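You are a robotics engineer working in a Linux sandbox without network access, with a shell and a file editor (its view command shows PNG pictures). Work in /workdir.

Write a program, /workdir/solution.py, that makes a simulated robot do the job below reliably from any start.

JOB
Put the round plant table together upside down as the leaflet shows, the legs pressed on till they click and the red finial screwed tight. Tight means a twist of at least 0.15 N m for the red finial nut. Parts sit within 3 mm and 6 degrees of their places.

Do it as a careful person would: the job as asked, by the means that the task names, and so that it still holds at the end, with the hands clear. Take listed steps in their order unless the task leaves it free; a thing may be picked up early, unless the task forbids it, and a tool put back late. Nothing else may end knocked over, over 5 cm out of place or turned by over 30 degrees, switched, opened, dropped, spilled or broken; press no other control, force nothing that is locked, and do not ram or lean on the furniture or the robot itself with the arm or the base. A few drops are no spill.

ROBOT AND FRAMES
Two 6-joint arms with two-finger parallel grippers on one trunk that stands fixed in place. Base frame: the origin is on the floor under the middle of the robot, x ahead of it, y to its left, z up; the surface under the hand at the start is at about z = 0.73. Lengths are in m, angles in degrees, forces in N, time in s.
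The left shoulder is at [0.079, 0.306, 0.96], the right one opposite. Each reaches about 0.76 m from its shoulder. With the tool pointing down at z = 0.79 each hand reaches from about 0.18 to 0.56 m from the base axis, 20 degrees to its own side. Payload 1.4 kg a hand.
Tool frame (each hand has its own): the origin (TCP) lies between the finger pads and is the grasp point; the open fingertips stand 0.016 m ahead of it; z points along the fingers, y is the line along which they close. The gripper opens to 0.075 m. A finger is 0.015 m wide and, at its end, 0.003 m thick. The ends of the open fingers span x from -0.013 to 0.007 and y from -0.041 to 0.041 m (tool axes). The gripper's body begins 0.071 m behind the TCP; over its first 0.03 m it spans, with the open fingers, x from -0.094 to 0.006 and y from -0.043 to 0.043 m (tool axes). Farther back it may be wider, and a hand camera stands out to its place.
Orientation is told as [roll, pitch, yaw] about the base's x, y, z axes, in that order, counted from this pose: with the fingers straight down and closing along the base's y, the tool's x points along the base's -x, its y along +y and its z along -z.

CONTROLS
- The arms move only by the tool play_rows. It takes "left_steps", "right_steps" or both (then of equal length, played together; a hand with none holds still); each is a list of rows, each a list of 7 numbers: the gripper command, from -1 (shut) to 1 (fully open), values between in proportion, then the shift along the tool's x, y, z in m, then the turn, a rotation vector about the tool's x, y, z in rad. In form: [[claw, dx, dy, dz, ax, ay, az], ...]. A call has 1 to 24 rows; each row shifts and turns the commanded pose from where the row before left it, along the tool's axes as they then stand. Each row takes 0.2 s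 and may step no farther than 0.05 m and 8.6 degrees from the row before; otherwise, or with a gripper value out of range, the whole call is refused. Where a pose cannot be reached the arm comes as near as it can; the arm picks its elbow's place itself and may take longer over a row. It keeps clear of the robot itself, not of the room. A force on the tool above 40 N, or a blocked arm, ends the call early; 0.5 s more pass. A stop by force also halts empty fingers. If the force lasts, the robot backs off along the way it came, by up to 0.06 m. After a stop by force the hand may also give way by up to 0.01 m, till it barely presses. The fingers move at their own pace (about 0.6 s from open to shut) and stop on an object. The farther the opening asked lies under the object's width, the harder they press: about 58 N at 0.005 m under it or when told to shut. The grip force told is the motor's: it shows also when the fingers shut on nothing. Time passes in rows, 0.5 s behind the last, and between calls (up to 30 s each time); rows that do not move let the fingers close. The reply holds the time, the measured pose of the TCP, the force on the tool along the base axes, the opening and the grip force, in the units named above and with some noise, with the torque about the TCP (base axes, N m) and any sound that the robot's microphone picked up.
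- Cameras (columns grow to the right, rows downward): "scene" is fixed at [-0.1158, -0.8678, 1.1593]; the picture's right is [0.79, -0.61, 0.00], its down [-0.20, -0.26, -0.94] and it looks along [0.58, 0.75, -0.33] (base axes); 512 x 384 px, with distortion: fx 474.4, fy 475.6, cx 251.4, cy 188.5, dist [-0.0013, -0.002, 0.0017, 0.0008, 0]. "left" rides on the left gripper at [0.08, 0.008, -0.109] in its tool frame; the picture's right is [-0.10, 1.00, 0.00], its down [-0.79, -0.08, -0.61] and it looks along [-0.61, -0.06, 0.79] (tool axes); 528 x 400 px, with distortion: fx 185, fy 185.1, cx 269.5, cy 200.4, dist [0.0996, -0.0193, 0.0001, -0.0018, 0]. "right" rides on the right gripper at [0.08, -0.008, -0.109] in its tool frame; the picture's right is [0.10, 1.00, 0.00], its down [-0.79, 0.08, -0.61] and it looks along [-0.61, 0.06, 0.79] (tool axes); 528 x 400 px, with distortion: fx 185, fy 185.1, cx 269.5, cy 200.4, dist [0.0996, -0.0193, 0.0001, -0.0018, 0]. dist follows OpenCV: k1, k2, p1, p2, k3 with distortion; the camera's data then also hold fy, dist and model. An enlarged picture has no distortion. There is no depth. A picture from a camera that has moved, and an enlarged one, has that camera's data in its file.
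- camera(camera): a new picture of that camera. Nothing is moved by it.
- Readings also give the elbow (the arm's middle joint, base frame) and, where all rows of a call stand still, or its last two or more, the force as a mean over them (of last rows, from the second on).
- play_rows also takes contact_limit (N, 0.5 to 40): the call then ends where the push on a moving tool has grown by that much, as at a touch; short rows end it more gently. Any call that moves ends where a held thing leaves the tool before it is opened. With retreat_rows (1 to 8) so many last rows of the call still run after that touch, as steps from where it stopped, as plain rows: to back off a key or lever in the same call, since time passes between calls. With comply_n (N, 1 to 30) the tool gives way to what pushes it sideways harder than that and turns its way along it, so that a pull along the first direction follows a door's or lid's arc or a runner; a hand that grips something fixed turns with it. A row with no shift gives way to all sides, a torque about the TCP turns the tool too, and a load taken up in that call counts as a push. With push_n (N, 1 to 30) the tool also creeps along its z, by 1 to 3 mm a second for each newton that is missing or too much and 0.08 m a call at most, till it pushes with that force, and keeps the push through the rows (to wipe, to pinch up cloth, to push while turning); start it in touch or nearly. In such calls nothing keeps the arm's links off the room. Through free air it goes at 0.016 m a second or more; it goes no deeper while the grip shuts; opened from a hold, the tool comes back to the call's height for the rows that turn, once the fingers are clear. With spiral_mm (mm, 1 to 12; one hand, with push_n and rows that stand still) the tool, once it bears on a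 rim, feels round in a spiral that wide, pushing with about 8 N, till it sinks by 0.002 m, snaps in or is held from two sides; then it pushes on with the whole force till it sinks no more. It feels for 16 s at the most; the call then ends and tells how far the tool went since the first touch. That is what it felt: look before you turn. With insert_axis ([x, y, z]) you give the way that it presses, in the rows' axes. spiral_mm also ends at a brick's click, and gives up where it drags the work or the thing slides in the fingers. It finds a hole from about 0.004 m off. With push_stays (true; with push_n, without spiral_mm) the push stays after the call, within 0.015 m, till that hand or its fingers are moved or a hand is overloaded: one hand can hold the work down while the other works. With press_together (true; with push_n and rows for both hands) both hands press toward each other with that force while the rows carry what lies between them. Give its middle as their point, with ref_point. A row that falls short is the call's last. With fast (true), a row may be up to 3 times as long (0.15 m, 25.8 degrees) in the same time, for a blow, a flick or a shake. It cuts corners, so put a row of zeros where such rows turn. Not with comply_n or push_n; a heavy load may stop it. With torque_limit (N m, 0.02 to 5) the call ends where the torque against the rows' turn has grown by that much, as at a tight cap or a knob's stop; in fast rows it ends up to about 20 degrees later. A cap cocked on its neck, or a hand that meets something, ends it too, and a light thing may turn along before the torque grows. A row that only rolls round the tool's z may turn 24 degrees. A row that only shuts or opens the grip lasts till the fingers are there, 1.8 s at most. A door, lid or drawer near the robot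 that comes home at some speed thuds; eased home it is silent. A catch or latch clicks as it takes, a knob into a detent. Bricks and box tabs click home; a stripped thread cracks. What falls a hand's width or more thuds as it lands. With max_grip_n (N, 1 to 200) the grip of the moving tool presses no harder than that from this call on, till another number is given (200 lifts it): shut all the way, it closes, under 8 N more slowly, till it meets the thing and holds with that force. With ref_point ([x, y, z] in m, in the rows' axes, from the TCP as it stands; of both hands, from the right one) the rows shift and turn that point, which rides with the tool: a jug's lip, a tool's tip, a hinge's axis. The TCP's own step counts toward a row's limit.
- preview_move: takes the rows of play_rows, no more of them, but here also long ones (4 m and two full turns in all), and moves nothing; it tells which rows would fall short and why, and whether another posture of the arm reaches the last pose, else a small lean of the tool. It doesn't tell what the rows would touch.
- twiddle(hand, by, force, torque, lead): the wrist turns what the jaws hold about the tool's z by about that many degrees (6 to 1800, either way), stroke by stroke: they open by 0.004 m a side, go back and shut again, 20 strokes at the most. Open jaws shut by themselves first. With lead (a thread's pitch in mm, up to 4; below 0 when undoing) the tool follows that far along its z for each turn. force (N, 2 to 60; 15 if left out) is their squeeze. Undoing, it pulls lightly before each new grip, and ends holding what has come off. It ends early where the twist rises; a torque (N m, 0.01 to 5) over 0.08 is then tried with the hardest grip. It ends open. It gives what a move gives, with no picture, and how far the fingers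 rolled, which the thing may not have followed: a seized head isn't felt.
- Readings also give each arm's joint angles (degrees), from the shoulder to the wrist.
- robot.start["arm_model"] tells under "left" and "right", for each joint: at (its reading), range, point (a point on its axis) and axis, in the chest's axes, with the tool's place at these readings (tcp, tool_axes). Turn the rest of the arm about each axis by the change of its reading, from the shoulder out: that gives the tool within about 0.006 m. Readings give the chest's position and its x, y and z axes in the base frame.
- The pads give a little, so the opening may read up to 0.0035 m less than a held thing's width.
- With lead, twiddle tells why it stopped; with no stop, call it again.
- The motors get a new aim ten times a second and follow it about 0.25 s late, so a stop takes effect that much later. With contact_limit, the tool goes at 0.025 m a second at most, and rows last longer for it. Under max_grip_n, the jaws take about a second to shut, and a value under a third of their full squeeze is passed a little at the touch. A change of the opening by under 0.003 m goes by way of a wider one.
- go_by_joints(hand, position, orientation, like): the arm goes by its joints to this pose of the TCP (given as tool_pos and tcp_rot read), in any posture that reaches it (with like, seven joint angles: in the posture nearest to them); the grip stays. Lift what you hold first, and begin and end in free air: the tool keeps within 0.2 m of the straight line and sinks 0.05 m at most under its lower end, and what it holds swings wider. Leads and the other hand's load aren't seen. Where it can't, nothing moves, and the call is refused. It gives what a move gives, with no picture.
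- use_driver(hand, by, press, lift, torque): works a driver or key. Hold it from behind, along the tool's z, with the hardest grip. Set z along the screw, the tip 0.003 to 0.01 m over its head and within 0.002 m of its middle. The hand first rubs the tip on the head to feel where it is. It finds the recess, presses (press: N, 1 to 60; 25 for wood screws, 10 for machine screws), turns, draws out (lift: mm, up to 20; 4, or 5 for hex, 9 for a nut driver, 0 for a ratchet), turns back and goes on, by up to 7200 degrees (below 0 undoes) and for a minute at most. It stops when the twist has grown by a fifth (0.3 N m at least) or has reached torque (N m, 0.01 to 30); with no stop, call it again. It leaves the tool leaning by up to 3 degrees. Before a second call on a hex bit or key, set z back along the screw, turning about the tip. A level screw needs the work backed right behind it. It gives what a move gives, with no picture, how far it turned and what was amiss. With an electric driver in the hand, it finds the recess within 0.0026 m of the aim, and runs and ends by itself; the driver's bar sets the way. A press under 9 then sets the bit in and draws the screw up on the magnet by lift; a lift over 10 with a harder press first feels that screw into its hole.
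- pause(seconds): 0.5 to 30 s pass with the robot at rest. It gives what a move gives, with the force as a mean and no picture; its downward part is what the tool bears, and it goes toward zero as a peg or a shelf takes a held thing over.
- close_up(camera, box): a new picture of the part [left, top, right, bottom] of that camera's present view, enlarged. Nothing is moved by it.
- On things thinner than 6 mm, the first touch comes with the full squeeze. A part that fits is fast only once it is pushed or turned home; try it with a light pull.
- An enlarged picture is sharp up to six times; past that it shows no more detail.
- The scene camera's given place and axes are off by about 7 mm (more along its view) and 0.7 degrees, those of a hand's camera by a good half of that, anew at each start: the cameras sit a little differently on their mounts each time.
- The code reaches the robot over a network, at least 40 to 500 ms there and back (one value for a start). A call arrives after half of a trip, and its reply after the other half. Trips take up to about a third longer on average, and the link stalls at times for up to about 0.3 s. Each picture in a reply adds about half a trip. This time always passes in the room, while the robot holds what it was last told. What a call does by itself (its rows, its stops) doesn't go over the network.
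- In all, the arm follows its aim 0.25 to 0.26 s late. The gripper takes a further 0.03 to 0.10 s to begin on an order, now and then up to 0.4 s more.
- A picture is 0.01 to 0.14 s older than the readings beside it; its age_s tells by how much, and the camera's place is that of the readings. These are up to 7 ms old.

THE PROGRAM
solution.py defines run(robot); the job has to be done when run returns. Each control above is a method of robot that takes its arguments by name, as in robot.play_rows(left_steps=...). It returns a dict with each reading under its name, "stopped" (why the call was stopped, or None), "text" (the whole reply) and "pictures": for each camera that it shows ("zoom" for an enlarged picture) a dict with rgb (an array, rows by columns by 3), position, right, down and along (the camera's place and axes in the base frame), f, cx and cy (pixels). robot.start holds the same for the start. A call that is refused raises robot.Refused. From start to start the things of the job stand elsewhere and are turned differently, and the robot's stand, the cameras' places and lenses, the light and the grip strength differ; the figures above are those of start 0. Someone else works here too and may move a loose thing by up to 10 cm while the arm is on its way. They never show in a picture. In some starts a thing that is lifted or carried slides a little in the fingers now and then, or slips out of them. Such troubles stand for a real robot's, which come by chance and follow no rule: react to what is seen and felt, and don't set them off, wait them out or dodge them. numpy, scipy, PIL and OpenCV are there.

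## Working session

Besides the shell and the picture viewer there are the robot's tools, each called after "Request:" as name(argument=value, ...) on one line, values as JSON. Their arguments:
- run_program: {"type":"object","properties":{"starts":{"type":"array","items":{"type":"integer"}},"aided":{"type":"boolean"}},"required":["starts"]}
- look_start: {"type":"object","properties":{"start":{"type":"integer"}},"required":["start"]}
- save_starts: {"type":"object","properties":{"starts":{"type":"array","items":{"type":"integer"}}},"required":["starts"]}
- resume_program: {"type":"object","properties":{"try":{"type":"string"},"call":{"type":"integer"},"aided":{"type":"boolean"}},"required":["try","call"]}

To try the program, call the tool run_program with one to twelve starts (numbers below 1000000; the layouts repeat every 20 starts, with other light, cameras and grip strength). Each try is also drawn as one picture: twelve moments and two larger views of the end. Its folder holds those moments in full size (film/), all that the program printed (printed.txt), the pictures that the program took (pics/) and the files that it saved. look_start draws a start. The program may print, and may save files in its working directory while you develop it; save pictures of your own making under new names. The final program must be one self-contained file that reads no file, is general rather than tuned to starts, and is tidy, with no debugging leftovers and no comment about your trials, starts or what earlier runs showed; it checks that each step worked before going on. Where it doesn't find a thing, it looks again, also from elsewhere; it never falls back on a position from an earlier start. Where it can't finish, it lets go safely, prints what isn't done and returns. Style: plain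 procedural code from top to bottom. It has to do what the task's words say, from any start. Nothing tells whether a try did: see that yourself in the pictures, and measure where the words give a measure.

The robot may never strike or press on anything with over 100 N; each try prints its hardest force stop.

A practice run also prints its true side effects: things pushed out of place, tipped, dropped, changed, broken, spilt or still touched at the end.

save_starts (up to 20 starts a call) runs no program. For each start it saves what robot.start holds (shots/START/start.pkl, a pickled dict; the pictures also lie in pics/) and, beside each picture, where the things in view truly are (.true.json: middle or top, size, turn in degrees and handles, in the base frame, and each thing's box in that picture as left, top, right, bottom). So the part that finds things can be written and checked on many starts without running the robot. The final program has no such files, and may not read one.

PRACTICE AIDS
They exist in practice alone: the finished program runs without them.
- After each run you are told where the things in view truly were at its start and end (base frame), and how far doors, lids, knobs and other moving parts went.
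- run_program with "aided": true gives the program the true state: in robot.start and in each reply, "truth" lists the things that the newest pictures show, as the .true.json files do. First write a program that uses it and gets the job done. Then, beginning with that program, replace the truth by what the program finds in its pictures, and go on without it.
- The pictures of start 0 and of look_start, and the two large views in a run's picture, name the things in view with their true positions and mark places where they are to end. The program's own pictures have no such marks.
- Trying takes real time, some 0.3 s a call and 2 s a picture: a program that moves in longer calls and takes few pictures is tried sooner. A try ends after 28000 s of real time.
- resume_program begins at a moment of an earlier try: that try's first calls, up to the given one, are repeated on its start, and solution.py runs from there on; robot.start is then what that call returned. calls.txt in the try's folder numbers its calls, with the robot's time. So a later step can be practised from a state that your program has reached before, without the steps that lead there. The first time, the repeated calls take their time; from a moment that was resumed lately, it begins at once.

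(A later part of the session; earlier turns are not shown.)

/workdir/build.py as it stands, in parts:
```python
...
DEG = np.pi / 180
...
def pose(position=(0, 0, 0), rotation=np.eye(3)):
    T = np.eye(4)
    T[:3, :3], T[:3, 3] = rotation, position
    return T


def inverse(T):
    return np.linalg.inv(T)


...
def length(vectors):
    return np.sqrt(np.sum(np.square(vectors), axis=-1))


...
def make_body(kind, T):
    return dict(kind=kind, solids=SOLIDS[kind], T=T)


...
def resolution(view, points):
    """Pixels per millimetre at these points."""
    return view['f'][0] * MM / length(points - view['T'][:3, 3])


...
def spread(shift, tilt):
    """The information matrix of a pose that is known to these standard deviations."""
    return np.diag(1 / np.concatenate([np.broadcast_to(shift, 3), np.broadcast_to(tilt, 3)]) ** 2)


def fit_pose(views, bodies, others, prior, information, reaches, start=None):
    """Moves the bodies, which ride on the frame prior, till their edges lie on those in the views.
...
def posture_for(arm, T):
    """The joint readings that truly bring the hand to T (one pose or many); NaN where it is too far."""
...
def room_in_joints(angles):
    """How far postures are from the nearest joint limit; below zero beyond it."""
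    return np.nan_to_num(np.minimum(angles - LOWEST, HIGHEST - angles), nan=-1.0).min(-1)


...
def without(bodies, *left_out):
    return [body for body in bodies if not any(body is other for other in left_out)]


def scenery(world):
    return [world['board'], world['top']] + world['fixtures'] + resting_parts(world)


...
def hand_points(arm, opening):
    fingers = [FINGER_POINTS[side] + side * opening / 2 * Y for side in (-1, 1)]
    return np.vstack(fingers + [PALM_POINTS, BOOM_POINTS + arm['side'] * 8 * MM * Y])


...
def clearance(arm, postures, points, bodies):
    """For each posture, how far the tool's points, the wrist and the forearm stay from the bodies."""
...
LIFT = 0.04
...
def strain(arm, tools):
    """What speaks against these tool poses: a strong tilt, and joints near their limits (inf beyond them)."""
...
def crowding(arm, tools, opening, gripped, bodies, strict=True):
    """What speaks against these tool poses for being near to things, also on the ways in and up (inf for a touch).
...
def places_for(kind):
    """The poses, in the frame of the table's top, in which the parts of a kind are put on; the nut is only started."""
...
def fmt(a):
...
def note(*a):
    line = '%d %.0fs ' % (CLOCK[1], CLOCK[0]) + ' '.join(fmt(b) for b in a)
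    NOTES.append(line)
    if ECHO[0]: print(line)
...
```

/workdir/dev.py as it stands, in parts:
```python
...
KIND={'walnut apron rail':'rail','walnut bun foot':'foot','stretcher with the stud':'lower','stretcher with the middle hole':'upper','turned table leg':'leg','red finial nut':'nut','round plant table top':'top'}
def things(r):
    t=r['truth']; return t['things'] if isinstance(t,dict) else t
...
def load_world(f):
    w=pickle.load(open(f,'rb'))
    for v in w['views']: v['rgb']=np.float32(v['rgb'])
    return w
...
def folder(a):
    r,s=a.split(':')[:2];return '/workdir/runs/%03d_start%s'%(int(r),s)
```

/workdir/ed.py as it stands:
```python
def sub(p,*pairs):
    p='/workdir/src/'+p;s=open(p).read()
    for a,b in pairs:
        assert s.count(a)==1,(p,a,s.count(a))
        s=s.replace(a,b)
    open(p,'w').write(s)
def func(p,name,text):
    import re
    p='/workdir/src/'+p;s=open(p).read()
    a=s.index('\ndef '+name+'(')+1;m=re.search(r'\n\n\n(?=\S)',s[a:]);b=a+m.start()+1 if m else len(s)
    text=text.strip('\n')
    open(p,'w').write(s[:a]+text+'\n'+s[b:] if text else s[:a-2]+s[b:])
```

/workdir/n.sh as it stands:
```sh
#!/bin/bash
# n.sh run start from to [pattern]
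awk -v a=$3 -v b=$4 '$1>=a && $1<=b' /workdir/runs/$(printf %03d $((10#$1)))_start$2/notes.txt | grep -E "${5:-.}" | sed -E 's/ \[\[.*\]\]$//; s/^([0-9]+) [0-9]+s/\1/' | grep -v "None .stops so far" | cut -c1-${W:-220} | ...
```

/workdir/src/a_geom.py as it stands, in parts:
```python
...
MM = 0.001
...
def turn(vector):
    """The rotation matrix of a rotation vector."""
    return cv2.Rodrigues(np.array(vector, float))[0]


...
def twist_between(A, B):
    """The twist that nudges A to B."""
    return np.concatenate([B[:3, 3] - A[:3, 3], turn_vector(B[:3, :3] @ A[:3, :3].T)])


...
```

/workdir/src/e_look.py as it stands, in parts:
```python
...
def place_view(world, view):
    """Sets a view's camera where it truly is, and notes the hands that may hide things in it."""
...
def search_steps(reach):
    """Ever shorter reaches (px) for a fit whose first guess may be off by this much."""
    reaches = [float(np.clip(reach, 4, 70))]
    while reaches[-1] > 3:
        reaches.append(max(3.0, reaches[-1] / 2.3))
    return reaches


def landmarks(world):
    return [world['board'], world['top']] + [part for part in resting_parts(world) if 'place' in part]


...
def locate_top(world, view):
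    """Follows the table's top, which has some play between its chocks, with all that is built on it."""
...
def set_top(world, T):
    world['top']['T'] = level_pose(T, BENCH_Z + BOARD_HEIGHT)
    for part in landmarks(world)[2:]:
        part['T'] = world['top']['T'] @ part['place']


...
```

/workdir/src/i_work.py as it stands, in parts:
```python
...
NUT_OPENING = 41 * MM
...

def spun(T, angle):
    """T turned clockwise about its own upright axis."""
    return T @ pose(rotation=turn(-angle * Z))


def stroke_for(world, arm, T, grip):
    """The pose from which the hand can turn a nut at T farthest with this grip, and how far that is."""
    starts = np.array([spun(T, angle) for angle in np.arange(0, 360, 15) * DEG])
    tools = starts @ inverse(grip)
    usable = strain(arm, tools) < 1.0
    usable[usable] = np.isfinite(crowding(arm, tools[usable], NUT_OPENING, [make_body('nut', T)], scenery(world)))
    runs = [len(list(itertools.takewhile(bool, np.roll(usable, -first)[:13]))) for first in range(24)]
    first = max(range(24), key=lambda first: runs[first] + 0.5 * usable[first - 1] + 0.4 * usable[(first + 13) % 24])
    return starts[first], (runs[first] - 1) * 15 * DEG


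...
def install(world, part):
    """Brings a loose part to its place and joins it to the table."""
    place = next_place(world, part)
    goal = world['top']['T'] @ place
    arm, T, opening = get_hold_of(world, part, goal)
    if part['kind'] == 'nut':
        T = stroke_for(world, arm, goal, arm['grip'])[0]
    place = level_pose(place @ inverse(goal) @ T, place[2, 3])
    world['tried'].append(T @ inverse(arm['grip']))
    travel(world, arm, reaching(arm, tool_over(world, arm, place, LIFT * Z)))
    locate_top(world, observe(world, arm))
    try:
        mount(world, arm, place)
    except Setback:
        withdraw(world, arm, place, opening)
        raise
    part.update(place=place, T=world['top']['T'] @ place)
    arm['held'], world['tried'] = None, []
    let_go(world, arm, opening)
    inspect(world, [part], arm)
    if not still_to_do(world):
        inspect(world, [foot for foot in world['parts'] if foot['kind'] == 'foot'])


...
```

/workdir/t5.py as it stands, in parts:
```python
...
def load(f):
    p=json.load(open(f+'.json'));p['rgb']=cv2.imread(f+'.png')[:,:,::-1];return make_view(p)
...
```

```bash
cd /workdir; export OMP_NUM_THREADS=1; cat > t61.py <<'E'
from dev import *
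f=folder('031:212')
w=load_world(f+'/world_356.pkl');arm=w['arms']['left'];nut=arm['held']
goal=w['top']['T']@places_for('nut')[0]
starts=np.array([spun(goal,a) for a in np.arange(0,360,15)*DEG]);tools=starts@inverse(arm['grip'])
print(fmt(goal),fmt(arm['grip']))
print(strain(arm,tools))
print(room_in_joints(posture_for(arm,tools))/DEG)
print(room_in_joints(posture_for(arm,pose(LIFT*Z)@tools))/DEG)
T,span=stroke_for(w,arm,goal,arm['grip']);print(fmt(T),span/DEG)
u=np.isfinite(strain(arm,tools))
print(crowding(arm,tools[u],NUT_OPENING,[make_body('nut',goal)],scenery(w)))
print(crowding(arm,tools[u],NUT_OPENING,[make_body('nut',goal)],scenery(w),False))
print(clearance(arm,posture_for(arm,tools[u]),hand_points(arm,NUT_OPENING),scenery(w))*1000)
E
python3 t61.py; grep -h "stroke" runs/03[01]*/notes.txt | cut -c1-80
```

```text
<505.4 -89.3 908.0 yaw -0.2 tilt 0.0> <4.2 -0.2 18.8 yaw 102.0 tilt 144.0>
[ inf  inf  inf  inf  inf  inf  inf  inf  inf  inf  inf  inf  inf  inf  inf  inf  inf  inf  inf  inf 0.63 0.15 0.15 0.19]
[ -5.96 -57.3  -57.3  -57.3  -57.3  -57.3  -57.3  -57.3  -57.3  -57.3  -57.3  -57.3  -57.3  -57.3  -57.3  -57.3  -57.3  -57.3  -57.3  -57.3    5.    15.62  17.64  12.89]
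[-57.3  -57.3  -57.3  -57.3  -57.3  -57.3  -57.3  -57.3  -57.3  -57.3  -57.3  -57.3  -57.3  -57.3  -57.3  -57.3  -57.3  -57.3  -57.3  -57.3  -57.3   -5.49  -0.24 -57.3 ]
<505.4 -89.3 908.0 yaw -0.2 tilt 0.0> -14.999999999999998
[inf inf inf inf]
[ inf  inf 0.25  inf]
[7.11 7.11 7.11 7.11]
365 495s stroke right 150 <0.7 0.0 19.1 yaw 180.0 tilt 165.0>
331 418s stroke right 180 <-0.6 0.0 19.4 yaw 180.0 tilt 172.5>
368 524s stroke right 180 <-0.6 0.0 19.4 yaw 180.0 tilt 172.5>
413 717s stroke right 150 <-0.6 0.0 19.4 yaw 180.0 tilt 172.5>
313 477s stroke right 180 <-0.6 0.0 19.4 yaw 180.0 tilt 172.5>
477 776s stroke right 105 <2.0 0.0 18.7 yaw 180.0 tilt 157.5>
321 425s stroke left 180 <-2.0 0.0 19.5 yaw 180.0 tilt 180.0>
347 491s stroke right 150 <2.0 0.0 18.7 yaw 180.0 tilt 157.5>
314 434s stroke left 180 <-2.0 0.0 19.5 yaw 180.0 tilt 180.0>
328 459s stroke right 180 <-0.6 0.0 19.4 yaw 180.0 tilt 172.5>
341 539s stroke right 150 <0.7 0.0 19.1 yaw 180.0 tilt 165.0>
328 457s stroke right 150 <0.7 0.0 19.1 yaw 180.0 tilt 165.0>
425 605s stroke right 180 <-0.6 0.0 19.4 yaw 180.0 tilt 172.5>
532 832s stroke right 180 <-0.6 0.0 19.4 yaw 180.0 tilt 172.5>
552 855s stroke right 180 <-0.6 0.0 19.4 yaw 180.0 tilt 172.5>
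571 876s stroke right 180 <-0.6 0.0 19.4 yaw 180.0 tilt 172.5>
590 898s stroke right 180 <-0.6 0.0 19.4 yaw 180.0 tilt 172.5>
610 922s stroke right 180 <-0.6 0.0 19.4 yaw 180.0 tilt 172.5>
347 488s stroke right 150 <0.7 0.0 19.1 yaw 180.0 tilt 165.0>
304 454s stroke right 150 <0.7 0.0 19.1 yaw 180.0 tilt 165.0>
350 542s stroke left 180 <-0.6 0.0 19.4 yaw 180.0 tilt 172.5>
326 475s stroke right 180 <-0.6 0.0 19.4 yaw 180.0 tilt 172.5>
362 531s stroke right 180 <-0.6 0.0 19.4 yaw 180.0 tilt 172.5>
```

```bash
cd /workdir; export OMP_NUM_THREADS=1; cat > t62.py <<'E'
from dev import *
import re
out=[]
for f in sorted(glob.glob('runs/02[0-9]*')+glob.glob('runs/03*')):
    try: st,log=pickle.load(open(f+'/log.pkl','rb'))
    except Exception: continue
    s=[]
    for i,(n,k,r,t) in enumerate(log):
        if k.get('torque_limit')==0.3 and not isinstance(r,str):
            h='left' if 'left_steps' in k else 'right'
            s.append('%s%d'%(h[0],sum(length(np.array(row[4:])) for row in k[h+'_steps'])/DEG))
    if s: out.append(f[5:8]+':'+f.split('start')[1]+'='+','.join(s))
print(' '.join(out))
E
python3 t62.py
```

```text
020:19=r29 021:63=l45 021:69=l75 022:61=l15 022:62=l119 022:65=r1 022:68=l48 022:73=l19 022:74=l61 022:75=l104 022:76=r15 022:79=r30 023:80=l15 023:83=l30 023:86=l30 023:87=l181 023:89=l180 023:90=r15 023:91=r150 023:92=l15 023:98=r165 025:77=l151 026:104=r31 026:105=l75 026:106=r15 026:109=l61 026:110=r1 026:112=l30 026:97=l150 027:103=l120 027:120=l45 027:121=l31 027:122=l120 027:127=l45 027:128=l45 027:131=r150 027:134=l31 030:200=l29 030:201=l45 030:202=l120 030:203=l45 030:204=r15 030:205=r2 030:207=l181 030:208=l60 030:209=l180 031:210=r14 031:211=r134 031:213=l29 031:214=l15 031:215=l119 031:216=r15 031:217=l150 031:218=r165 031:219=r14
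```

```bash
cd /workdir; grep -n "tighten" runs/031_start214/notes.txt | head; W=170 H=60 ./n.sh 031 214 520 575
```

```text
563:425 605s ===== tighten
634:532 832s ===== tighten
657:552 855s ===== tighten
679:571 876s ===== tighten
700:590 898s ===== tighten
721:610 922s ===== tighten
521 wind 4 0.0445 <-0.2 1.8 -1.9 yaw -3.1 tilt 0.6>
522 wind 8 0.119 <-0.5 1.4 -1.4 yaw -7.2 tilt 0.4>
522 rises [0.0522 0.122 0.1 0.105 0.166 0.102 0.137 -0.0389 0.0358]
526 locate right [0.9 0.3 0.0|0.00 0.16 0.17] 0.448 401 0.272
526 locate right [-1.0 0.2 1.4|-0.20 -0.25 0.20] 0.437 385 0.272
528 locate right [-0.1 -0.2 0.2|-0.09 -0.01 0.05] 0.566 260 0.275
528 locate right [-0.7 -0.0 -0.0|-0.13 -0.10 0.03] 0.57 262 0.275
529 locate right [0.9 -0.3 0.2|-0.17 0.06 0.15] 0.451 319 0.275
529 locate right [1.1 -0.3 0.2|-0.18 0.10 0.15] 0.456 322 0.275
531 locate right [0.5 -0.2 0.5|-0.04 -0.09 0.08] 0.54 287 0.269
531 locate right [-0.1 -1.7 0.2|0.20 -0.20 0.03] 0.532 284 0.269
532 locate right [0.9 0.0 0.8|-0.13 0.02 0.05] 0.447 318 0.269
532 locate right [-1.0 -1.3 1.6|-0.01 -0.10 -0.10] 0.411 297 0.269
532 SETBACK there is no good view of the nut in its place
532 ===== tighten
532 stroke right 180 <-0.6 0.0 19.4 yaw 180.0 tilt 172.5>
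534 locate right [0.2 -0.2 0.1|0.03 0.13 -0.04] 0.555 312 0.272
534 locate right [1.1 -0.8 -0.0|0.15 0.35 -0.02] 0.55 317 0.272
534 top [-0.5 0.1 0.0|-0.00 -0.00 2.45] [-1.0 0.9 9.0|-0.00 -0.00 2.38] 0.435 174
535   home 0 (-0.5 -2.6 -0.4) 1.32
536   home 1 (-0.3 -1.0 -1.0) 0.707
538 TEXT play_rows stopped in row 4 (right hand): the torque grew by the amount asked; the commanded pose is now the measured one [stopped in row 4 (right hand): the torq
540 wind 23.9 -0.00211 <-1.6 1.9 -0.7 yaw -23.9 tilt 0.6>
541 wind 27.9 0.305 <-0.7 2.1 -1.7 yaw -26.2 tilt 0.5>
542 wind 31.9 0.341 <-0.9 2.2 -2.1 yaw -29.6 tilt 0.6>
542 rises [0.221 0.258]
546 locate right [1.1 0.8 0.9|-0.05 -0.08 0.15] 0.461 389 0.269
546 locate right [-3.4 0.1 0.7|-0.03 -0.89 0.11] 0.448 383 0.269
548 locate right [0.4 0.2 0.5|-0.02 0.12 0.16] 0.559 267 0.266
548 locate right [-1.8 -0.1 -1.1|0.17 -0.28 0.05] 0.52 247 0.266
549 locate right [0.4 0.2 0.7|-0.09 0.11 0.04] 0.433 289 0.266
549 locate right [-2.3 0.0 1.7|-0.19 -0.13 -0.28] 0.398 268 0.266
551 locate right [0.6 0.8 -0.2|0.07 0.09 -0.01] 0.549 247 0.27
551 locate right [1.3 1.4 -0.4|0.01 0.24 0.02] 0.541 243 0.27
552 locate right [0.9 0.7 0.5|0.03 0.15 0.03] 0.437 315 0.27
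552 locate right [1.5 0.9 -0.1|0.03 0.21 -0.03] 0.435 313 0.27
552 SETBACK there is no good view of the nut in its place
552 ===== tighten
552 stroke right 180 <-0.6 0.0 19.4 yaw 180.0 tilt 172.5>
554 locate right [0.2 0.5 0.2|0.00 0.15 0.07] 0.568 306 0.272
554 locate right [1.0 0.4 0.5|0.00 0.33 0.10] 0.58 310 0.272
554 top [-0.4 -0.5 0.0|0.00 -0.00 1.68] [-0.9 0.3 9.0|0.00 -0.00 1.60] 0.436 171
555   home 0 (0.3 -1.0 0.1) 0.532
557 TEXT play_rows stopped in row 2 (right hand): the torque grew by the amount asked; the commanded pose is now the measured one [stopped in row 2 (right hand): the torq
559 wind 3.27 0.00198 <-1.0 1.2 -0.4 yaw -3.3 tilt 0.2>
560 wind 7.27 0.356 <0.4 1.2 -2.0 yaw -5.4 tilt 0.5>
561 wind 11.3 0.35 <0.3 1.4 -1.1 yaw -8.7 tilt 0.4>
561 rises [0.272 0.266]
565 locate right [0.8 0.5 0.8|0.00 0.05 0.14] 0.443 376 0.273
565 locate right [1.1 0.0 1.8|-0.11 0.05 0.22] 0.44 374 0.273
567 locate right [0.6 -0.0 0.9|0.05 0.02 0.07] 0.559 235 0.271
567 locate right [0.3 -1.8 0.4|0.35 -0.03 0.05] 0.559 235 0.271
568 locate right [1.0 0.6 0.4|0.01 0.05 0.03] 0.445 261 0.271
568 locate right [0.8 -3.0 3.0|0.46 0.24 0.12] 0.437 249 0.271
570 locate right [-0.2 0.2 0.0|-0.08 0.12 0.08] 0.567 218 0.274
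570 locate right [-0.1 0.4 -0.2|-0.10 0.16 0.12] 0.572 219 0.274
571 locate right [0.5 0.3 -0.4|-0.08 0.15 0.08] 0.434 246 0.274
571 locate right [0.6 0.5 -0.8|-0.11 0.14 0.15] 0.434 247 0.274
571 SETBACK there is no good view of the nut in its place
571 ===== tighten
```

```bash
cd /workdir; export OMP_NUM_THREADS=1; W=130 H=80 ./n.sh 031 214 415 524; python3 - <<'E'
from dev import *
st,log=pickle.load(open(folder('031:214')+'/log.pkl','rb'))
for c,(n,k,r,t) in enumerate(log,1):
    if c>400 and not isinstance(r,str) and 'truth' in r and n in('camera','close_up'):
        o=[(t['name'][-6:],t['centre'],t['yaw']) for t in things(r) if KIND.get(t['name']) in('top','nut')]
        if o and (c<535 or c%4==0): print(c,o)
E
```

```text
419 locate left [1.0 1.9 0.5|-0.01 0.10 -0.12] 0.478 493 0.258
419 locate left [1.0 2.2 0.8|-0.03 0.15 -0.14] 0.481 494 0.258
421 locate left [0.1 0.6 -0.4|0.09 -0.02 -0.08] 0.617 355 0.315
422 locate left [-0.0 0.3 0.0|-0.02 0.01 -0.04] 0.405 343 0.158
422 locate left [2.2 2.5 0.1|-0.34 0.38 -0.24] 0.464 371 0.158
424 locate left [-0.2 0.4 -0.1|0.03 0.06 0.01] 0.555 256 0.277
424 locate left [-0.3 -0.5 0.5|0.11 0.11 0.07] 0.557 258 0.277
425 locate left [0.2 0.5 0.0|0.03 0.05 -0.08] 0.403 294 0.277
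425 locate left [1.5 2.9 0.7|-0.17 0.41 -0.13] 0.425 314 0.277
425 SETBACK there is no good view of the nut in its place
425 ===== tighten
425 stroke right 180 <-0.6 0.0 19.4 yaw 180.0 tilt 172.5>
429 locate right [0.3 0.6 0.3|-0.03 0.18 0.09] 0.547 313 0.273
429 locate right [1.0 -0.9 -0.4|0.18 0.41 0.00] 0.548 314 0.273
429 top [-0.2 -0.6 0.0|0.00 -0.00 2.19] [-0.7 0.2 9.0|0.00 -0.00 2.12] 0.432 175
430   home 0 (-0.4 -1.8 -1.8) 1.3
431   home 1 (-0.5 -0.2 -1.1) 0.664
434 wind 180 0.0901 <-1.2 1.6 -2.6 yaw -179.4 tilt 0.6>
437   home 0 (1.0 -1.9 0.5) 1.09
438   home 1 (-0.7 0.4 -0.1) 0.418
440 wind 180 0.0977 <-1.2 1.9 -1.1 yaw -179.8 tilt 0.4>
443   home 0 (-1.2 -1.1 1.5) 1.11
444   home 1 (0.4 0.9 -0.5) 0.564
446 wind 180 0.105 <-0.3 2.3 -1.4 yaw -179.5 tilt 0.7>
449   home 0 (-3.0 -4.3 0.4) 2.64
450   home 1 (-0.5 -0.7 0.4) 0.474
452 wind 180 0.0732 <0.3 1.9 -0.5 yaw -179.4 tilt 0.8>
455   home 0 (-2.0 -1.5 2.3) 1.68
456   home 1 (-2.0 -0.0 0.4) 1
457   home 2 (-0.9 -0.0 -0.2) 0.46
459 wind 180 0.104 <-0.2 2.9 -1.2 yaw -179.6 tilt 0.7>
462   home 0 (-1.6 -1.6 2.6) 1.71
463   home 1 (-2.1 -1.6 0.4) 1.35
464   home 2 (-1.2 -0.5 -0.4) 0.678
466 wind 180 0.0594 <0.6 2.4 -1.2 yaw -179.3 tilt 0.8>
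469   home 0 (-4.0 -3.6 1.1) 2.76
470   home 1 (-1.9 2.4 0.4) 1.58
471   home 2 (-0.8 1.5 0.5) 0.908
473 wind 180 0.0459 <-1.5 2.4 -0.5 yaw -179.9 tilt 0.8>
476   home 0 (-2.4 -1.6 0.4) 1.45
477   home 1 (-1.6 -1.3 -0.1) 1.02
478   home 2 (-1.2 -0.6 0.0) 0.681
480 wind 180 0.0639 <0.1 2.5 -1.4 yaw -179.6 tilt 0.3>
483   home 0 (-3.2 -1.5 -0.4) 1.79
484   home 1 (-0.6 -1.1 -0.2) 0.649
486 wind 180 0.0675 <0.6 2.9 -1.5 yaw -179.7 tilt 0.6>
489   home 0 (-5.2 -2.1 -0.3) 2.82
490   home 1 (-0.1 -0.2 -0.1) 0.151
492 wind 180 0.0768 <0.3 3.0 -1.6 yaw -179.6 tilt 0.7>
495   home 0 (-3.9 -0.8 -0.0) 1.99
496   home 1 (-1.9 -0.0 -1.1) 1.11
497   home 2 (0.1 1.2 0.0) 0.591
499 wind 180 0.126 <-1.2 3.1 -1.4 yaw -179.9 tilt 0.8>
502   home 0 (-4.1 -1.7 -0.1) 2.22
503   home 1 (-1.4 0.1 -1.0) 0.873
505 TEXT play_rows stopped in row 22 (right hand): the torque grew by the amount asked; the commanded pose is now the measured one
507 wind 149 -0.018 <0.3 2.0 -1.1 yaw -148.6 tilt 0.5>
508 wind 153 0.136 <-0.7 2.2 -2.6 yaw -151.4 tilt 0.3>
509 wind 157 0.206 <-0.4 2.5 -2.2 yaw -155.0 tilt 0.5>
510 wind 161 0.184 <-0.7 2.2 -1.7 yaw -159.1 tilt 0.6>
511 wind 165 0.188 <-0.3 2.2 -2.3 yaw -163.3 tilt 0.5>
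512 wind 169 0.249 <-0.0 2.2 -2.0 yaw -167.2 tilt 0.6>
513 wind 173 0.185 <-0.4 2.7 -2.3 yaw -171.3 tilt 0.6>
514 wind 177 0.221 <-0.0 2.1 -2.2 yaw -175.0 tilt 0.6>
517   home 0 (-0.4 -5.6 -0.1) 2.79
518   home 1 (-1.2 -2.1 -0.9) 1.29
519   home 2 (-1.3 -1.5 -0.7) 1.06
521 wind 4 0.0445 <-0.2 1.8 -1.9 yaw -3.1 tilt 0.6>
522 wind 8 0.119 <-0.5 1.4 -1.4 yaw -7.2 tilt 0.4>
522 rises [0.0522 0.122 0.1 0.105 0.166 0.102 0.137 -0.0389 0.0358]
402 [('al nut', [0.403, -0.093, 0.954], -96.0), ('le top', [0.404, -0.09, 0.755], -90.0)]
404 [('al nut', [0.403, -0.09, 0.922], -96.0), ('le top', [0.404, -0.09, 0.755], -90.0)]
419 [('al nut', [0.403, -0.091, 0.917], -88.0), ('le top', [0.404, -0.09, 0.755], -83.0)]
421 [('al nut', [0.403, -0.091, 0.917], -88.0), ('le top', [0.404, -0.09, 0.755], -83.0)]
422 [('al nut', [0.403, -0.091, 0.917], -88.0), ('le top', [0.404, -0.09, 0.755], -83.0)]
424 [('al nut', [0.403, -0.091, 0.917], -88.0), ('le top', [0.404, -0.09, 0.755], -83.0)]
425 [('al nut', [0.403, -0.091, 0.917], -88.0), ('le top', [0.404, -0.09, 0.755], -83.0)]
429 [('al nut', [0.403, -0.091, 0.917], -88.0), ('le top', [0.404, -0.09, 0.755], -83.0)]
526 [('al nut', [0.403, -0.09, 0.911], -89.0), ('le top', [0.403, -0.09, 0.755], -83.0)]
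528 [('al nut', [0.403, -0.09, 0.911], -89.0), ('le top', [0.403, -0.09, 0.755], -83.0)]
529 [('al nut', [0.403, -0.09, 0.911], -89.0), ('le top', [0.403, -0.09, 0.755], -83.0)]
531 [('al nut', [0.403, -0.09, 0.911], -89.0), ('le top', [0.403, -0.09, 0.755], -83.0)]
532 [('al nut', [0.403, -0.09, 0.911], -89.0), ('le top', [0.403, -0.09, 0.755], -83.0)]
534 [('al nut', [0.403, -0.09, 0.911], -89.0), ('le top', [0.403, -0.09, 0.755], -83.0)]
548 [('al nut', [0.403, -0.09, 0.911], -115.0), ('le top', [0.403, -0.09, 0.755], -83.0)]
552 [('al nut', [0.403, -0.09, 0.911], -115.0), ('le top', [0.403, -0.09, 0.755], -83.0)]
568 [('al nut', [0.403, -0.09, 0.911], -117.0), ('le top', [0.403, -0.09, 0.755], -83.0)]
584 [('al nut', [0.404, -0.09, 0.911], -115.0), ('le top', [0.404, -0.09, 0.755], -81.0)]
592 [('al nut', [0.404, -0.09, 0.911], -115.0), ('le top', [0.404, -0.09, 0.755], -81.0)]
604 [('al nut', [0.404, -0.091, 0.911], -117.0), ('le top', [0.404, -0.09, 0.755], -80.0)]
612 [('al nut', [0.404, -0.091, 0.911], -117.0), ('le top', [0.404, -0.09, 0.755], -80.0)]
624 [('al nut', [0.403, -0.09, 0.911], -124.0), ('le top', [0.403, -0.09, 0.755], -88.0)]
652 [('al nut', [0.403, -0.09, 0.911], -124.0), ('le top', [0.403, -0.09, 0.755], -88.0)]
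676 [('al nut', [0.403, -0.09, 0.911], -124.0), ('le top', [0.403, -0.09, 0.755], -88.0)]
712 [('al nut', [0.403, -0.09, 0.911], -124.0), ('le top', [0.403, -0.09, 0.755], -88.0)]
720 [('al nut', [0.403, -0.09, 0.911], -124.0), ('le top', [0.403, -0.09, 0.755], -88.0)]
724 [('al nut', [0.403, -0.09, 0.911], -124.0), ('le top', [0.403, -0.09, 0.755], -88.0)]
```

```bash
cd /workdir; for f in runs/02[2-9]* runs/03*; do grep -h "rises" $f/notes.txt 2>/dev/null | sed -E "s/^[0-9]+ [0-9]+s rises/${f:5:3}:${f##*start}/" ; done | awk '{printf "%s ", $1; for(i=2;i<=NF;i++){gsub(/[\[\]]/,"",$i); printf "%d ", $i*100}; printf "| "}'; echo; W=170 H=30 ./n.sh 031 214 400 418; sed -n '/^def locate_hand/,/^def judge/p' src/e_look.py | head -90
```

```text
030:200 18 30 | 030:201 13 34 | 030:202 22 24 | 030:203 15 29 | 030:204 14 17 28 | 030:205 33 12 | 030:207 16 33 | 030:208 23 31 | 030:209 27 36 | 031:210 33 26 | 031:211 25 40 | 031:213 13 30 30 | 031:214 5 12 10 10 16 10 13 -3 3 | 031:214 22 25 | 031:214 27 26 | 031:214 22 33 | 031:214 27 31 | 031:214 24 24 | 031:215 14 19 22 23 | 031:216 34 27 | 031:217 29 26 | 031:218 19 22 32 | 031:219 33 31 | 
400 grip [-0.7 -0.2 -0.2|-0.57 -1.23 0.22] 0.922 [1.23] 43.3 23.7
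400 grip purchase 85.5 False
400 plan nut 1.31 1
402 locate left [-0.5 -0.1 0.3|-0.11 -0.04 -0.05] 0.839 486 0.278
402 top [0.0 0.0 -0.0|0.00 0.00 -0.03] [-0.5 0.8 9.0|0.00 0.00 -0.09] 0.794 280
403   home 0 (0.3 -0.6 -3.5) 0.899
404 locate left [-0.2 -0.2 -0.3|-0.08 -0.03 -0.15] 0.829 746 0.251
404 top [-0.0 0.0 0.0|0.00 -0.00 0.02] [-0.5 0.8 9.0|0.00 -0.00 -0.07] 0.815 580
404 grip [0.0 -0.0 -0.0|0.26 -0.24 -0.10] 0.925 [1.14] 40.7 23.7
404   home 0 (-0.3 -0.6 -0.3) 1.06
405   home 1 (2.2 -0.8 3.3) 3.18
406   home 2 (1.1 -1.9 3.4) 2.93
407   home 3 (1.3 -1.6 3.4) 2.75
408   home 4 (-0.2 0.2 0.8) 0.65
409 press -5 (-0.0 -0.0 -1.0) [(0.4 -1.2 -1.9)] (1.9 -1.4 0.5)
410 TEXT play_rows stopped in row 2 (left hand): the torque grew by the amount asked; the commanded pose is now the measured one [stopped in row 2 (left hand): the torque
414 final nut play (2.6 1.3 0.3)
def locate_hand(world, arm, views):
    """Corrects the arm's calibration by pictures of its camera, and the pictures' poses with it."""
    T, rates, random = hand_pose(arm), error_rates(arm), np.random.default_rng(0)
    doubt = rates @ arm['doubt'] @ rates.T
    sway = np.sqrt(np.diag(doubt)[3:].max() + np.diag(doubt)[:3].max() / 0.2 ** 2)
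    for widening in (1, 1.5, 1.5, 2, 2, 2, 2, 2, 3, 3) if sway > 1.2 * DEG else (1, 3):
        start = nudged(T, random.multivariate_normal(np.zeros(6), doubt * (widening - 1) * 2))
        reach = 3 * sway * np.sqrt(widening) * max(view['f'][0] for view in views)
        fit = fit_camera(world, views, T, np.linalg.inv(doubt) / widening ** 2, reach, start)
        note('locate', arm['name'], twist_between(T, fit['T']), fit['share'], fit['count'], sway / DEG)  # DEV
        needed = np.interp(sway / DEG, (0.6, 1.5), (0.58, 0.74)) if fit['count'] > 40 else 0.8
        if fit['share'] > needed and fit['count'] > 14:
            arm['doubt'][30:, 30:] += (widening ** 2 - 1) * np.diag(ERROR_SPREAD[5] ** 2)
            learn_errors(arm, rates, fit['T'], fit['won'])
            for view in views:
                place_view(world, view)
            return True
    return False


def locate_top(world, view):
    """Follows the table's top, which has some play between its chocks, with all that is built on it."""
    built = landmarks(world)[1:]
    fit = fit_pose([view], built, without(scenery(world), *built), world['top']['T'],
                   spread((MM, MM, 0.01 * MM), (0.01 * DEG, 0.01 * DEG, 1.5 * DEG)),
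                   search_steps(3 * resolution(view, world['top']['T'][:3, 3])))
    note('top', twist_between(world['top']['T'], fit['T']), twist_between(world['board']['T'], fit['T']), fit['share'], fit['count'])  # DEV
    if fit['share'] > 0.6 and fit['count'] > 40:
        set_top(world, fit['T'])


def set_top(world, T):
    world['top']['T'] = level_pose(T, BENCH_Z + BOARD_HEIGHT)
    for part in landmarks(world)[2:]:
        part['T'] = world['top']['T'] @ part['place']


def fit_mount(arm, view):
    """Learns from a picture of the open fingers how the camera sits on the hand."""
    T = view['T'] @ inverse(arm['mount'])
    roots = project(view, apply(T, [0.0065, 0, -0.042]))
    cropped = dict(view, size=np.minimum(view['size'], [np.inf, roots[1]]), hands=[])
    fit = fit_pose([cropped], hand_bodies(T, FULL_OPENING)[:2], [], T, spread(4 * MM, 0.4 * DEG),
                   search_steps(0.09 * view['f'][0]))
    note('mount', arm['name'], twist_between(np.eye(4), inverse(T) @ fit['T']), fit['share'])  # DEV
    if fit['share'] > 0.7:
        arm['mount'] = inverse(fit['T']) @ view['T']
    return fit['share'] > 0.7


def find_board(world, view):
    """Finds the felt board with the round top on it in a view, and returns the camera's pose in the board's frame."""
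    cell = 0.01
    xs, ys = np.meshgrid(np.arange(-0.3, 1.2, cell), np.arange(-1.2, 1.2, cell), indexing='ij')
    pixels = project(view, np.stack([xs, ys, np.full_like(xs, BENCH_Z + BOARD_HEIGHT)], -1))
    colours = sample(view, pixels)
    coolness = ((colours @ [-1, 0.5, 0.5] / (colours.sum(-1) + 30)).clip(-0.08, 0.01) + 0.035) * in_frame(view, pixels)
    offsets = np.stack(np.meshgrid(*[np.arange(-48, 49) * cell] * 2, [0], indexing='ij'), -1)[:, :, 0]
    guesses = []
    for yaw in np.arange(-90, 90, 3) * DEG:
        beyond = (np.abs(offsets @ turn(yaw * Z))[..., :2] - [0.15, 0.4]).max(-1)
        felt = (beyond < 0) & (length(offsets) > 0.12)
        wood = ~felt & (beyond < 0.05)
        match = cv2.filter2D(coolness, -1, felt / felt.sum() - wood / wood.sum(), borderType=cv2.BORDER_CONSTANT)
        guesses.append((match.max(), xs.flat[match.argmax()], ys.flat[match.argmax()], yaw))
    fits = []
    for (_, x, y, yaw), flip in itertools.product(sorted(guesses)[-3:], (0, np.pi)):
        set_board(world, pose((x, y, BENCH_Z), turn((yaw + flip) * Z)))
        fit = fit_camera(world, [view], view['T'], spread(0.03, 2 * DEG), 0.03 * view['f'][0])
        fits.append(dict(fit, T=inverse(world['board']['T']) @ fit['T']))
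    best = max(fits, key=lambda fit: fit['share'])
    return best['T'] if best['share'] > 0.55 and best['count'] > 60 else None


def set_board(world, T):
    world['board'], world['top'] = make_body('board', T), make_body('top', shifted(T, BOARD_HEIGHT * Z))


def level_pose(T, height):
    return pose((*T[:2, 3], height), turn(np.arctan2(T[1, 0], T[0, 0]) * Z))


def make_world(robot):
    start = robot.start
    lenses = {name: dict(make_view(picture), camera=name) for name, picture in start['pictures'].items()}
    return dict(robot=robot, arms={name: make_arm(start, name) for name in HANDS}, lenses=lenses, parts=[],
                gains={}, views=[], mistaken=[], unknown=[], tried=[], random=np.random.default_rng(0),
                scene=lenses['scene']['T'], fixtures=[dict(solids=STAND, T=np.eye(4), berth=8 * MM)])
```

```bash
cd /workdir; grep -n "locate_hand\|locate_top\|observe(" src/*.py | cut -c1-150; cat src/h_watch.py; sed -n '/^def fit_pose/,/^def /p' src/c_vision.py
```

```text
src/e_look.py:51:def locate_hand(world, arm, views):
src/e_look.py:71:def locate_top(world, view):
src/e_look.py:158:        if locate_hand(world, arm, [place_view(world, dict(world['lenses'][arm['name']]))]):
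src/e_look.py:166:             if view['camera'] == 'scene' or locate_hand(world, world['arms'][view['camera']], [view])]
src/h_watch.py:31:def observe(world, arm):
src/h_watch.py:34:    if locate_hand(world, arm, [view]):
src/h_watch.py:49:                observe(world, arm)
src/h_watch.py:115:    locate_hand(world, arm, [view])
src/h_watch.py:149:                observe(world, arm)
src/i_work.py:84:    observe(world, arm)
src/i_work.py:137:    observe(world, arm)
src/i_work.py:205:    measure_grip(world, arm, observe(world, arm), *CREEP)
src/i_work.py:239:    if locate_hand(world, arm, [view]):
src/i_work.py:240:        locate_top(world, view)
src/i_work.py:354:        if view and locate_hand(world, arm, [view]):
src/i_work.py:355:            locate_top(world, view)
src/i_work.py:463:    locate_top(world, observe(world, arm))
src/i_work.py:527:    locate_top(world, observe(world, arm))


# ------------------------------------------------------------------------------------ keeping track of the loose parts

def loose_parts(world):
    return [part for part in resting_parts(world) if 'place' not in part]


def drop_views(world):
    """Discards the pictures that the search goes by, since things have moved."""
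    world.update(views=[], mistaken=[])


def forget(world, part):
    """Strikes a part that is not where it was thought to be: either it has been moved, or it never was there."""
    note('forget', part['kind'], part['T'], 'measured' in part)  # DEV
    world.update(parts=without(world['parts'], part), mistaken=world['mistaken'] + [part])
    if 'measured' in part:
        drop_views(world)


def has_gone(world, view, part):
    """Whether a view plainly shows the part's place without the part."""
    inner, others = middle_of(part) + 0.7 * (points_of(part) - middle_of(part)), without(scenery(world), part)
    seen = in_sight(view, inner, others)
    shown = read_map(view, material_maps(world, view)[MATERIALS[part['kind']]], project(view, inner[seen]))
    return (seen.mean() > 0.7 and resolution(view, middle_of(part)) > 0.5 and shown.mean() < -0.7
            and fit_part(world, [view], part, spread(3 * MM, 2 * DEG), 0.004, others)['share'] < 0.55)


def observe(world, arm):
    """Takes a picture with a hand's camera, finds the hand by it and brings the list of loose parts up to date."""
    view = look(world, arm['name'])
    if locate_hand(world, arm, [view]):
        for part in loose_parts(world):
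            if has_gone(world, view, part):
                forget(world, part)
        world['views'] = world['views'][-9:] + [view]
    return view


def go_and_look(world, points, worth):
    """Observes the points from the best place that a hand's camera can get to; tells the arm, if there is one."""
    offers = [(*vantage(world, arm, points, worth), arm) for arm in world['arms'].values()]
    for value, goal, arm in sorted(offers, key=lambda offer: -offer[0]):
        with suppress(Setback):
            if value:
                travel(world, arm, goal, None if arm['held'] else IDLE_OPENING)
                observe(world, arm)
                return arm


def look_closely(world, points):
    return go_and_look(world, points[::4], lambda seen: seen.mean(-1) + seen.min(-1))


def tilted(part, vector):
    """A copy of the part, turned about its middle."""
    centre = pose(MIDDLES[part['kind']])
    return dict(part, T=nudged(part['T'] @ centre, np.concatenate([[0, 0, 0], vector])) @ inverse(centre))


def rivals(world, view, part, others):
    """Other poses that a part may have near its own: those that its colour suggests, and leaning ones."""
    kind, steps = part['kind'], np.arange(-45, 46, 3) * MM
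    grid = ground_under(world, middle_of(part) + np.stack(np.meshgrid(steps, steps, [0]), -1).reshape(-1, 3))
    shown = unexplained(world, view, MATERIALS[kind], [body for body in others if body.get('kind') in POINTS])
    found = [make_body(kind, T) for stance in STANCES[kind]
             for T in propose_poses([view], [shown], grid, kind, stance)[:1]]
    if kind == 'leg':
        return found + leaning(part)
    if kind in SMALL:
        leans = [*ring(30 * DEG, 0.0, np.arange(4) * 90 * DEG), *ring(90 * DEG, 0.0, np.arange(4) * 45 * DEG)]
        return found + [tilted(first, lean) for first in found[:1] for lean in leans]
    return found + [tilted(dict(first, T=shifted(first['T'], abs(lean) * 0.01 * Z)), lean * first['T'][:3, 0])
                    for first in found[:1] for lean in np.array([-35, -15, 15, 35]) * DEG]


def surroundings(part, margin):
    return points_of(part) + margin * unit(points_of(part) - middle_of(part))


def measure_part(world, view, part):
    """The best fit of a resting part in a close view, from near where it is thought to be."""
    others = without(scenery(world), part)

    def likelihood(fit):
        return fit['merit'] + 0.04 * fit['T'][:3, 2] @ part['T'][:3, 2] - length(middle_of(fit) - middle_of(part))

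    fits = [fit_resting(world, [view], part, freedom(part), others)]
    if fits[0]['share'] - fits[0]['spill'] < 0.88 or not fits[0]['good'] or fits[0]['seen'] < 0.95:
        for guess in [part] + rivals(world, view, part, others):
            fits += [fit_resting(world, [view], guess, information, others) for information in (freedom(guess), LOOSE)]
    best = max(fits, key=lambda fit: likelihood(fit) - 0.4 * (min(fit['holes'], 0) + fit['marks']))
    # The outline alone tells neither which side is up nor one stretcher from the other.
    alike = [tilted(best, np.pi * best['T'][:3, 0])]
    if may_be_twin(world, part):
        alike += [make_body(TWINS[part['kind']], guess['T']) for guess in (best, alike[0])]
    fits += [fit_resting(world, [view], guess, freedom(guess), others) for guess in alike]
    best = max(fits, key=likelihood)
    note('examine', part['kind'], part['T'], '->', best['kind'], best['T'], *[best[k] for k in ('good', 'share', 'count', 'colour', 'spill', 'seen', 'holes')], [f['merit'] for f in fits])  # DEV
    keep(world, 'examine', view, part=dict(part), best=best)  # DEV
    return best


def is_listed(world, part):
    return any(part is other for other in world['parts'])


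def examine(world, arm, part):
    """Measures a loose part closely from where the hand stands, and tells if it is there."""
    if not is_listed(world, part):
        return False
    view = look(world, arm['name'], surroundings(part, 0.012))
    locate_hand(world, arm, [view])
    fit = measure_part(world, view, part)
    if fit['good']:
        for other in loose_parts(world):
            if other['kind'] == fit['kind'] != part['kind']:
                other.update(make_body(part['kind'], other['T']))
        part.update(fit, measured=True)
    return fit['good']


def review(world, part):
    """Measures a loose part from where a hand stands or else from where it is seen best; strikes it if it is gone."""
    def quality(arm):
        view = place_view(world, dict(world['lenses'][arm['name']]))
        seen = in_sight(view, points_of(part)[::4], without(scenery(world), part))
        return sight_quality(view['T'][:3, 3], middle_of(part)) * (seen.mean() > 0.9)

    arm = max(world['arms'].values(), key=quality)
    if not is_listed(world, part) or quality(arm) > 0.4 and examine(world, arm, part):
        return
    arm = look_closely(world, points_of(part)) or arm
    if is_listed(world, part) and not examine(world, arm, part):
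        forget(world, part)


def search(world, kinds):
    """Looks the bench over from ever new places till all parts of these kinds are found or no view is worth taking."""
    cells = bench_grid(world, 0.035) + 0.012 * Z
    cells = cells[distances(world['fixtures'], cells + 0.04 * Z) > 0]
    near = np.all(np.abs(apply(inverse(world['board']['T']), cells))[:, :2] < (0.22, 0.47), 1)
    weights, known = np.where(near, 1.0, 0.25), np.zeros(len(cells))
    for attempt in range(14):
        if not any(view['camera'] == 'scene' for view in world['views']):
            for arm in world['arms'].values():
                observe(world, arm)
            world['views'].append(look(world, 'scene'))
        for view in world['views']:
            if view['camera'] != 'scene':
                seen = in_sight(view, cells, scenery(world))
                known = np.maximum(known, seen * sight_quality(view['T'][:3, 3], cells))
        find_parts(world, world['views'])
        if attempt > 1:
            # A part that has been moved meanwhile is at odds with the older pictures.
            find_parts(world, world['views'][-2:])
        unseen = [box('hand', (-200, 300), (-480, 480), (0, 166))]
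        world['unknown'] = [dict(solids=unseen, T=world['board']['T'])] * ('leg' in missing_kinds(world))
        for part in [part for part in loose_parts(world) if 'measured' not in part]:
            review(world, part)
        note('search', missing_kinds(world))  # DEV
        if not set(kinds) & set(missing_kinds(world)):
            break
        if not go_and_look(world, cells, lambda seen: np.maximum(seen - 0.8 * known, 0) ** 2 @ weights):
            break
    world['unknown'] = []
    drop_views(world)
def fit_pose(views, bodies, others, prior, information, reaches, start=None):
    """Moves the bodies, which ride on the frame prior, till their edges lie on those in the views.

    Returns that frame's new pose T, the information won, and the share and number of outline points that were met.
    """
    T, local = prior if start is None else start, inverse(prior)
    sharpness = np.array([resolution(view, bodies[0]['T'][:3, 3]) for view in views])
    for widest in reaches:
        moved = [dict(body, T=T @ local @ body['T']) for body in bodies]
        parts = []
        for view, reach in zip(views, np.maximum(widest * sharpness / sharpness.max(initial=0), 3)):
            edges = visible_edges(view, moved, others + view.get('hands', []), 4 + reach / 4)
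            if len(edges['points']):
                rates = np.hstack([edges['slopes'], np.cross(edges['points'] - T[:3, 3], edges['slopes'])])
                weight = np.where(edges['outline'], 1.0, 0.5) * min(0.5, 40 / len(rates))
                inner = length(edges['pixels'][:, None] - edges['pixels'][edges['outline']]).min(1, initial=99) > 5
                parts.append((rates, *edge_candidates(view, edges, reach), weight, np.full(len(rates), float(reach)),
                              edges['outline'], inner))
        if not parts:
            return dict(T=T, won=np.zeros((6, 6)), share=0.0, count=0, creases=0.0)
        *data, outline, inner = (np.concatenate(column) for column in zip(*parts))
        change, won, met = match_edges(*data, information, twist_between(T, prior))
        T = nudged(T, change)
    count, creases = met[outline].sum(), np.sum(met[inner] - 0.5) / len(met)
    return dict(T=T, won=won, share=count / max(outline.sum(), 1), count=count, creases=creases)
```

```bash
cd /workdir; sed -n '1,50p' src/e_look.py; ls runs/031_start214/pics | sed -n '150,175p' | tr '\n' ' '; sed -n '425p;419p' runs/031_start214/calls.txt | cut -c1-200; sed -n '/^def start_on/,/^def seat/p' src/i_work.py | tail -32
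```

```text
# -------------------------------------------------------------------------------------- finding the board and hands

def place_view(world, view):
    """Sets a view's camera where it truly is, and notes the hands that may hide things in it."""
    arm = world['arms'].get(view['camera'])
    if arm:
        T = hand_pose(arm)
        own = hand_bodies(T, arm['opening']) + ([dict(arm['held'], T=T @ arm['grip'])] if arm['held'] else [])
        view.update(T=T @ arm['mount'], hands=own + arm_bodies(other_arm(world, arm)))
    else:
        view.update(T=world['scene'], hands=[body for arm in world['arms'].values() for body in arm_bodies(arm)])
    return view


def look(world, camera, points=None):
    """A new picture; with points, enlarged to just show them."""
    whole = place_view(world, dict(world['lenses'][camera]))
    if points is None:
        picture = world['robot'].camera(camera=camera)['pictures'][camera]
    else:
        pixels = project(whole, points).clip(0, whole['size'])
        least = max(1 / 6, resolution(whole, points).mean() / 3)
        half = whole['size'] * np.clip((np.ptp(pixels, axis=0) + 16) / whole['size'], least, 1).max() / 2
        middle = np.clip((pixels.min(0) + pixels.max(0)) / 2, half, whole['size'] - half)
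        frame = [int(round(edge)) for edge in (*(middle - half), *(middle + half))]
        picture = world['robot'].close_up(camera=camera, box=frame)['pictures']['zoom']
    return place_view(world, dict(make_view(picture), camera=camera))


def search_steps(reach):
    """Ever shorter reaches (px) for a fit whose first guess may be off by this much."""
    reaches = [float(np.clip(reach, 4, 70))]
    while reaches[-1] > 3:
        reaches.append(max(3.0, reaches[-1] / 2.3))
    return reaches


def landmarks(world):
    return [world['board'], world['top']] + [part for part in resting_parts(world) if 'place' in part]


def fit_camera(world, views, T, information, reach, start=None):
    """Where the frame T, on which the views' camera rides, truly is, judged by the board and what is built on it."""
    known = landmarks(world)
    fit = fit_pose(views, known, without(scenery(world), *known), T, information, search_steps(reach), start)
    return dict(fit, T=nudged(T @ inverse(fit['T']) @ T, np.zeros(6)))


234_right.png 236_zoom.json 236_zoom.png 248_zoom.json 248_zoom.png 252_zoom.json 252_zoom.png 253_left.json 253_left.png 254_right.json 254_right.png 255_scene.json 255_scene.png 256_zoom.json 256_zoom.png 259_left.json 259_left.png 260_zoom.json 260_zoom.png 267_zoom.json 267_zoom.png 269_left.json 269_left.png 274_zoom.json 274_zoom.png 287_zoom.json 419 598.5 s close_up
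425 605.5 s close_up
        glide(world, arm, tool)
    home_in(world, arm, shifted(tool, -MM * Z), apply(arm['grip'], MOUTHS[kind]), (4, 4), 3)
    sight(world, arm, place)
    # The dip is the shoulder's alone, which makes its way certain.
    motion = jacobian(joint_frames(arm, arm['angles']), spot + entry * Z)[:3] @ shoulder
    way = motion / -motion[2]
    home_in(world, arm, tool_over(world, arm, place, aside + (entry - 0.5 * MM) * Z - 4 * MM * way),
            apply(arm['grip'], MOUTHS[kind]), (0.7, 3), 7, way)
    gap = offsets_from(world, held_part(arm), place)[:, 2].max() - entry
    dip = [arm['angles'] + shoulder * depth / -motion[2] for depth in np.linspace(0.3, 1, 3) * (gap + 3.5 * MM)]
    return press(world, arm, place, entry - np.array([5, 6]) * MM, np.outer([0, 0, 0, 0, 0, 1], -Z), dip + dip[-1:])


def press_home(world, arm, place, height):
    """Presses the held part down from this height, harder if need be; tells if it has clicked or is seen to be on."""
    part = arm['held']
    height = press(world, arm, place, np.array([2, 1, 0, 0, 0]) * height / 3, np.array([1, 2, 3, 5, 5])[:, None] * -Z)
    for force in (7, 10):
        if 'clicked' in part if part['kind'] == 'leg' else height < 2 * MM:
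            break
        height = press(world, arm, place, [0] * 10, stirring(10, 2) - force * Z)
    if part['kind'] == 'leg':
        return 'clicked' in part
    ease(world, arm)
    sight(world, arm, place)
    note('final', part['kind'], list(offsets_from(world, held_part(arm), place)))  # DEV
    # The fit is loose: a part that is this far on slides the rest of the way once the fingers open.
    heights = offsets_from(world, held_part(arm), place)[:, 2]
    return heights.mean() < 4.5 * MM and heights.max() < 7 * MM


def seat(world, arm, place, aside):
```

```bash
cd /workdir; export OMP_NUM_THREADS=1; cp -r src src_031; cat > /tmp/e.py <<'E'
from ed import *
func('e_look.py','locate_top','''def locate_top(world, view):
    """Follows the table's top with all that is built on it: it has some play between its chocks, and it can spin."""
    built, top, fits = landmarks(world)[1:], world['top']['T'], []
    for angle in sorted(np.arange(-24, 25, 3) * DEG, key=abs):
        information = spread((MM, MM, 0.01 * MM), (0.01 * DEG, 0.01 * DEG, 1.5 * DEG + abs(angle)))
        fit = fit_pose([view], built, without(scenery(world), *built), top, information,
                       search_steps(3 * resolution(view, top[:3, 3])), spun(top, angle))
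        fits.append(dict(fit, share=fit['share'] - 0.08 * (angle != 0)))
        if fits[0]['share'] > 0.7 or len(built) < 3:
            break
    fit = max(fits, key=lambda fit: fit['share'])
    note('top', twist_between(world['top']['T'], fit['T']), twist_between(world['board']['T'], fit['T']), fit['share'], fit['count'], len(fits))  # DEV
    if fit['share'] > 0.6 and fit['count'] > 40:
        set_top(world, fit['T'])
''')
sub('e_look.py',('''                place_view(world, view)
            return True
    return False
''','''                place_view(world, view)
            return True
        if widening == 1 and len(landmarks(world)) > 2:
            locate_top(world, views[0])
    return False
'''))
sub('i_work.py',('''def spun(T, angle):
    """T turned clockwise about its own upright axis."""
    return T @ pose(rotation=turn(-angle * Z))


''',''),
('''    return starts[first], (runs[first] - 1) * 15 * DEG''','''    return starts[first], max(runs[first] - 1, 0) * 15 * DEG'''),
('''        T = stroke_for(world, arm, goal, arm['grip'])[0]''','''        T = stroke_for(world, arm, T, arm['grip'])[0]'''))
E
PYTHONPATH=/workdir python3 /tmp/e.py; cat src/a_geom.py | sed -n '1,200p' | grep -n "^def "; grep -n "def shifted" -A6 src/a_geom.py
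```

```text
32:def turn(vector):
37:def turn_vector(rotation):
41:def pose(position=(0, 0, 0), rotation=np.eye(3)):
47:def inverse(T):
51:def apply(T, points):
55:def shifted(T, by):
59:def nudged(T, twist):
65:def twist_between(A, B):
70:def length(vectors):
74:def unit(vectors):
78:def angle_between(a, b):
82:def swing(a, b):
99:def hull(paint, corners_mm):
111:def box(paint, xs, ys, zs, yaw=0.0):
115:def lathe(paint, profile_mm, at_mm=(0, 0)):
124:def hole(radius_mm, at_mm, height_mm):
129:def ray_hits(solid, eye, rays):
158:def cast(bodies, eye, rays):
177:def solid_distance(solid, points):
187:def along_lines(lines, spacing):
196:def ring(radius, height, angles):
200:def solid_edges(solid, eye, spacing):
55:def shifted(T, by):
56-    return pose(T[:3, 3] + by, T[:3, :3])
57-
58-
59-def nudged(T, twist):
60-    """T shifted by twist[:3] and turned about its own origin by twist[3:], both in the outer axes."""
61-    R = turn(twist[3:]) @ T[:3, :3]
```

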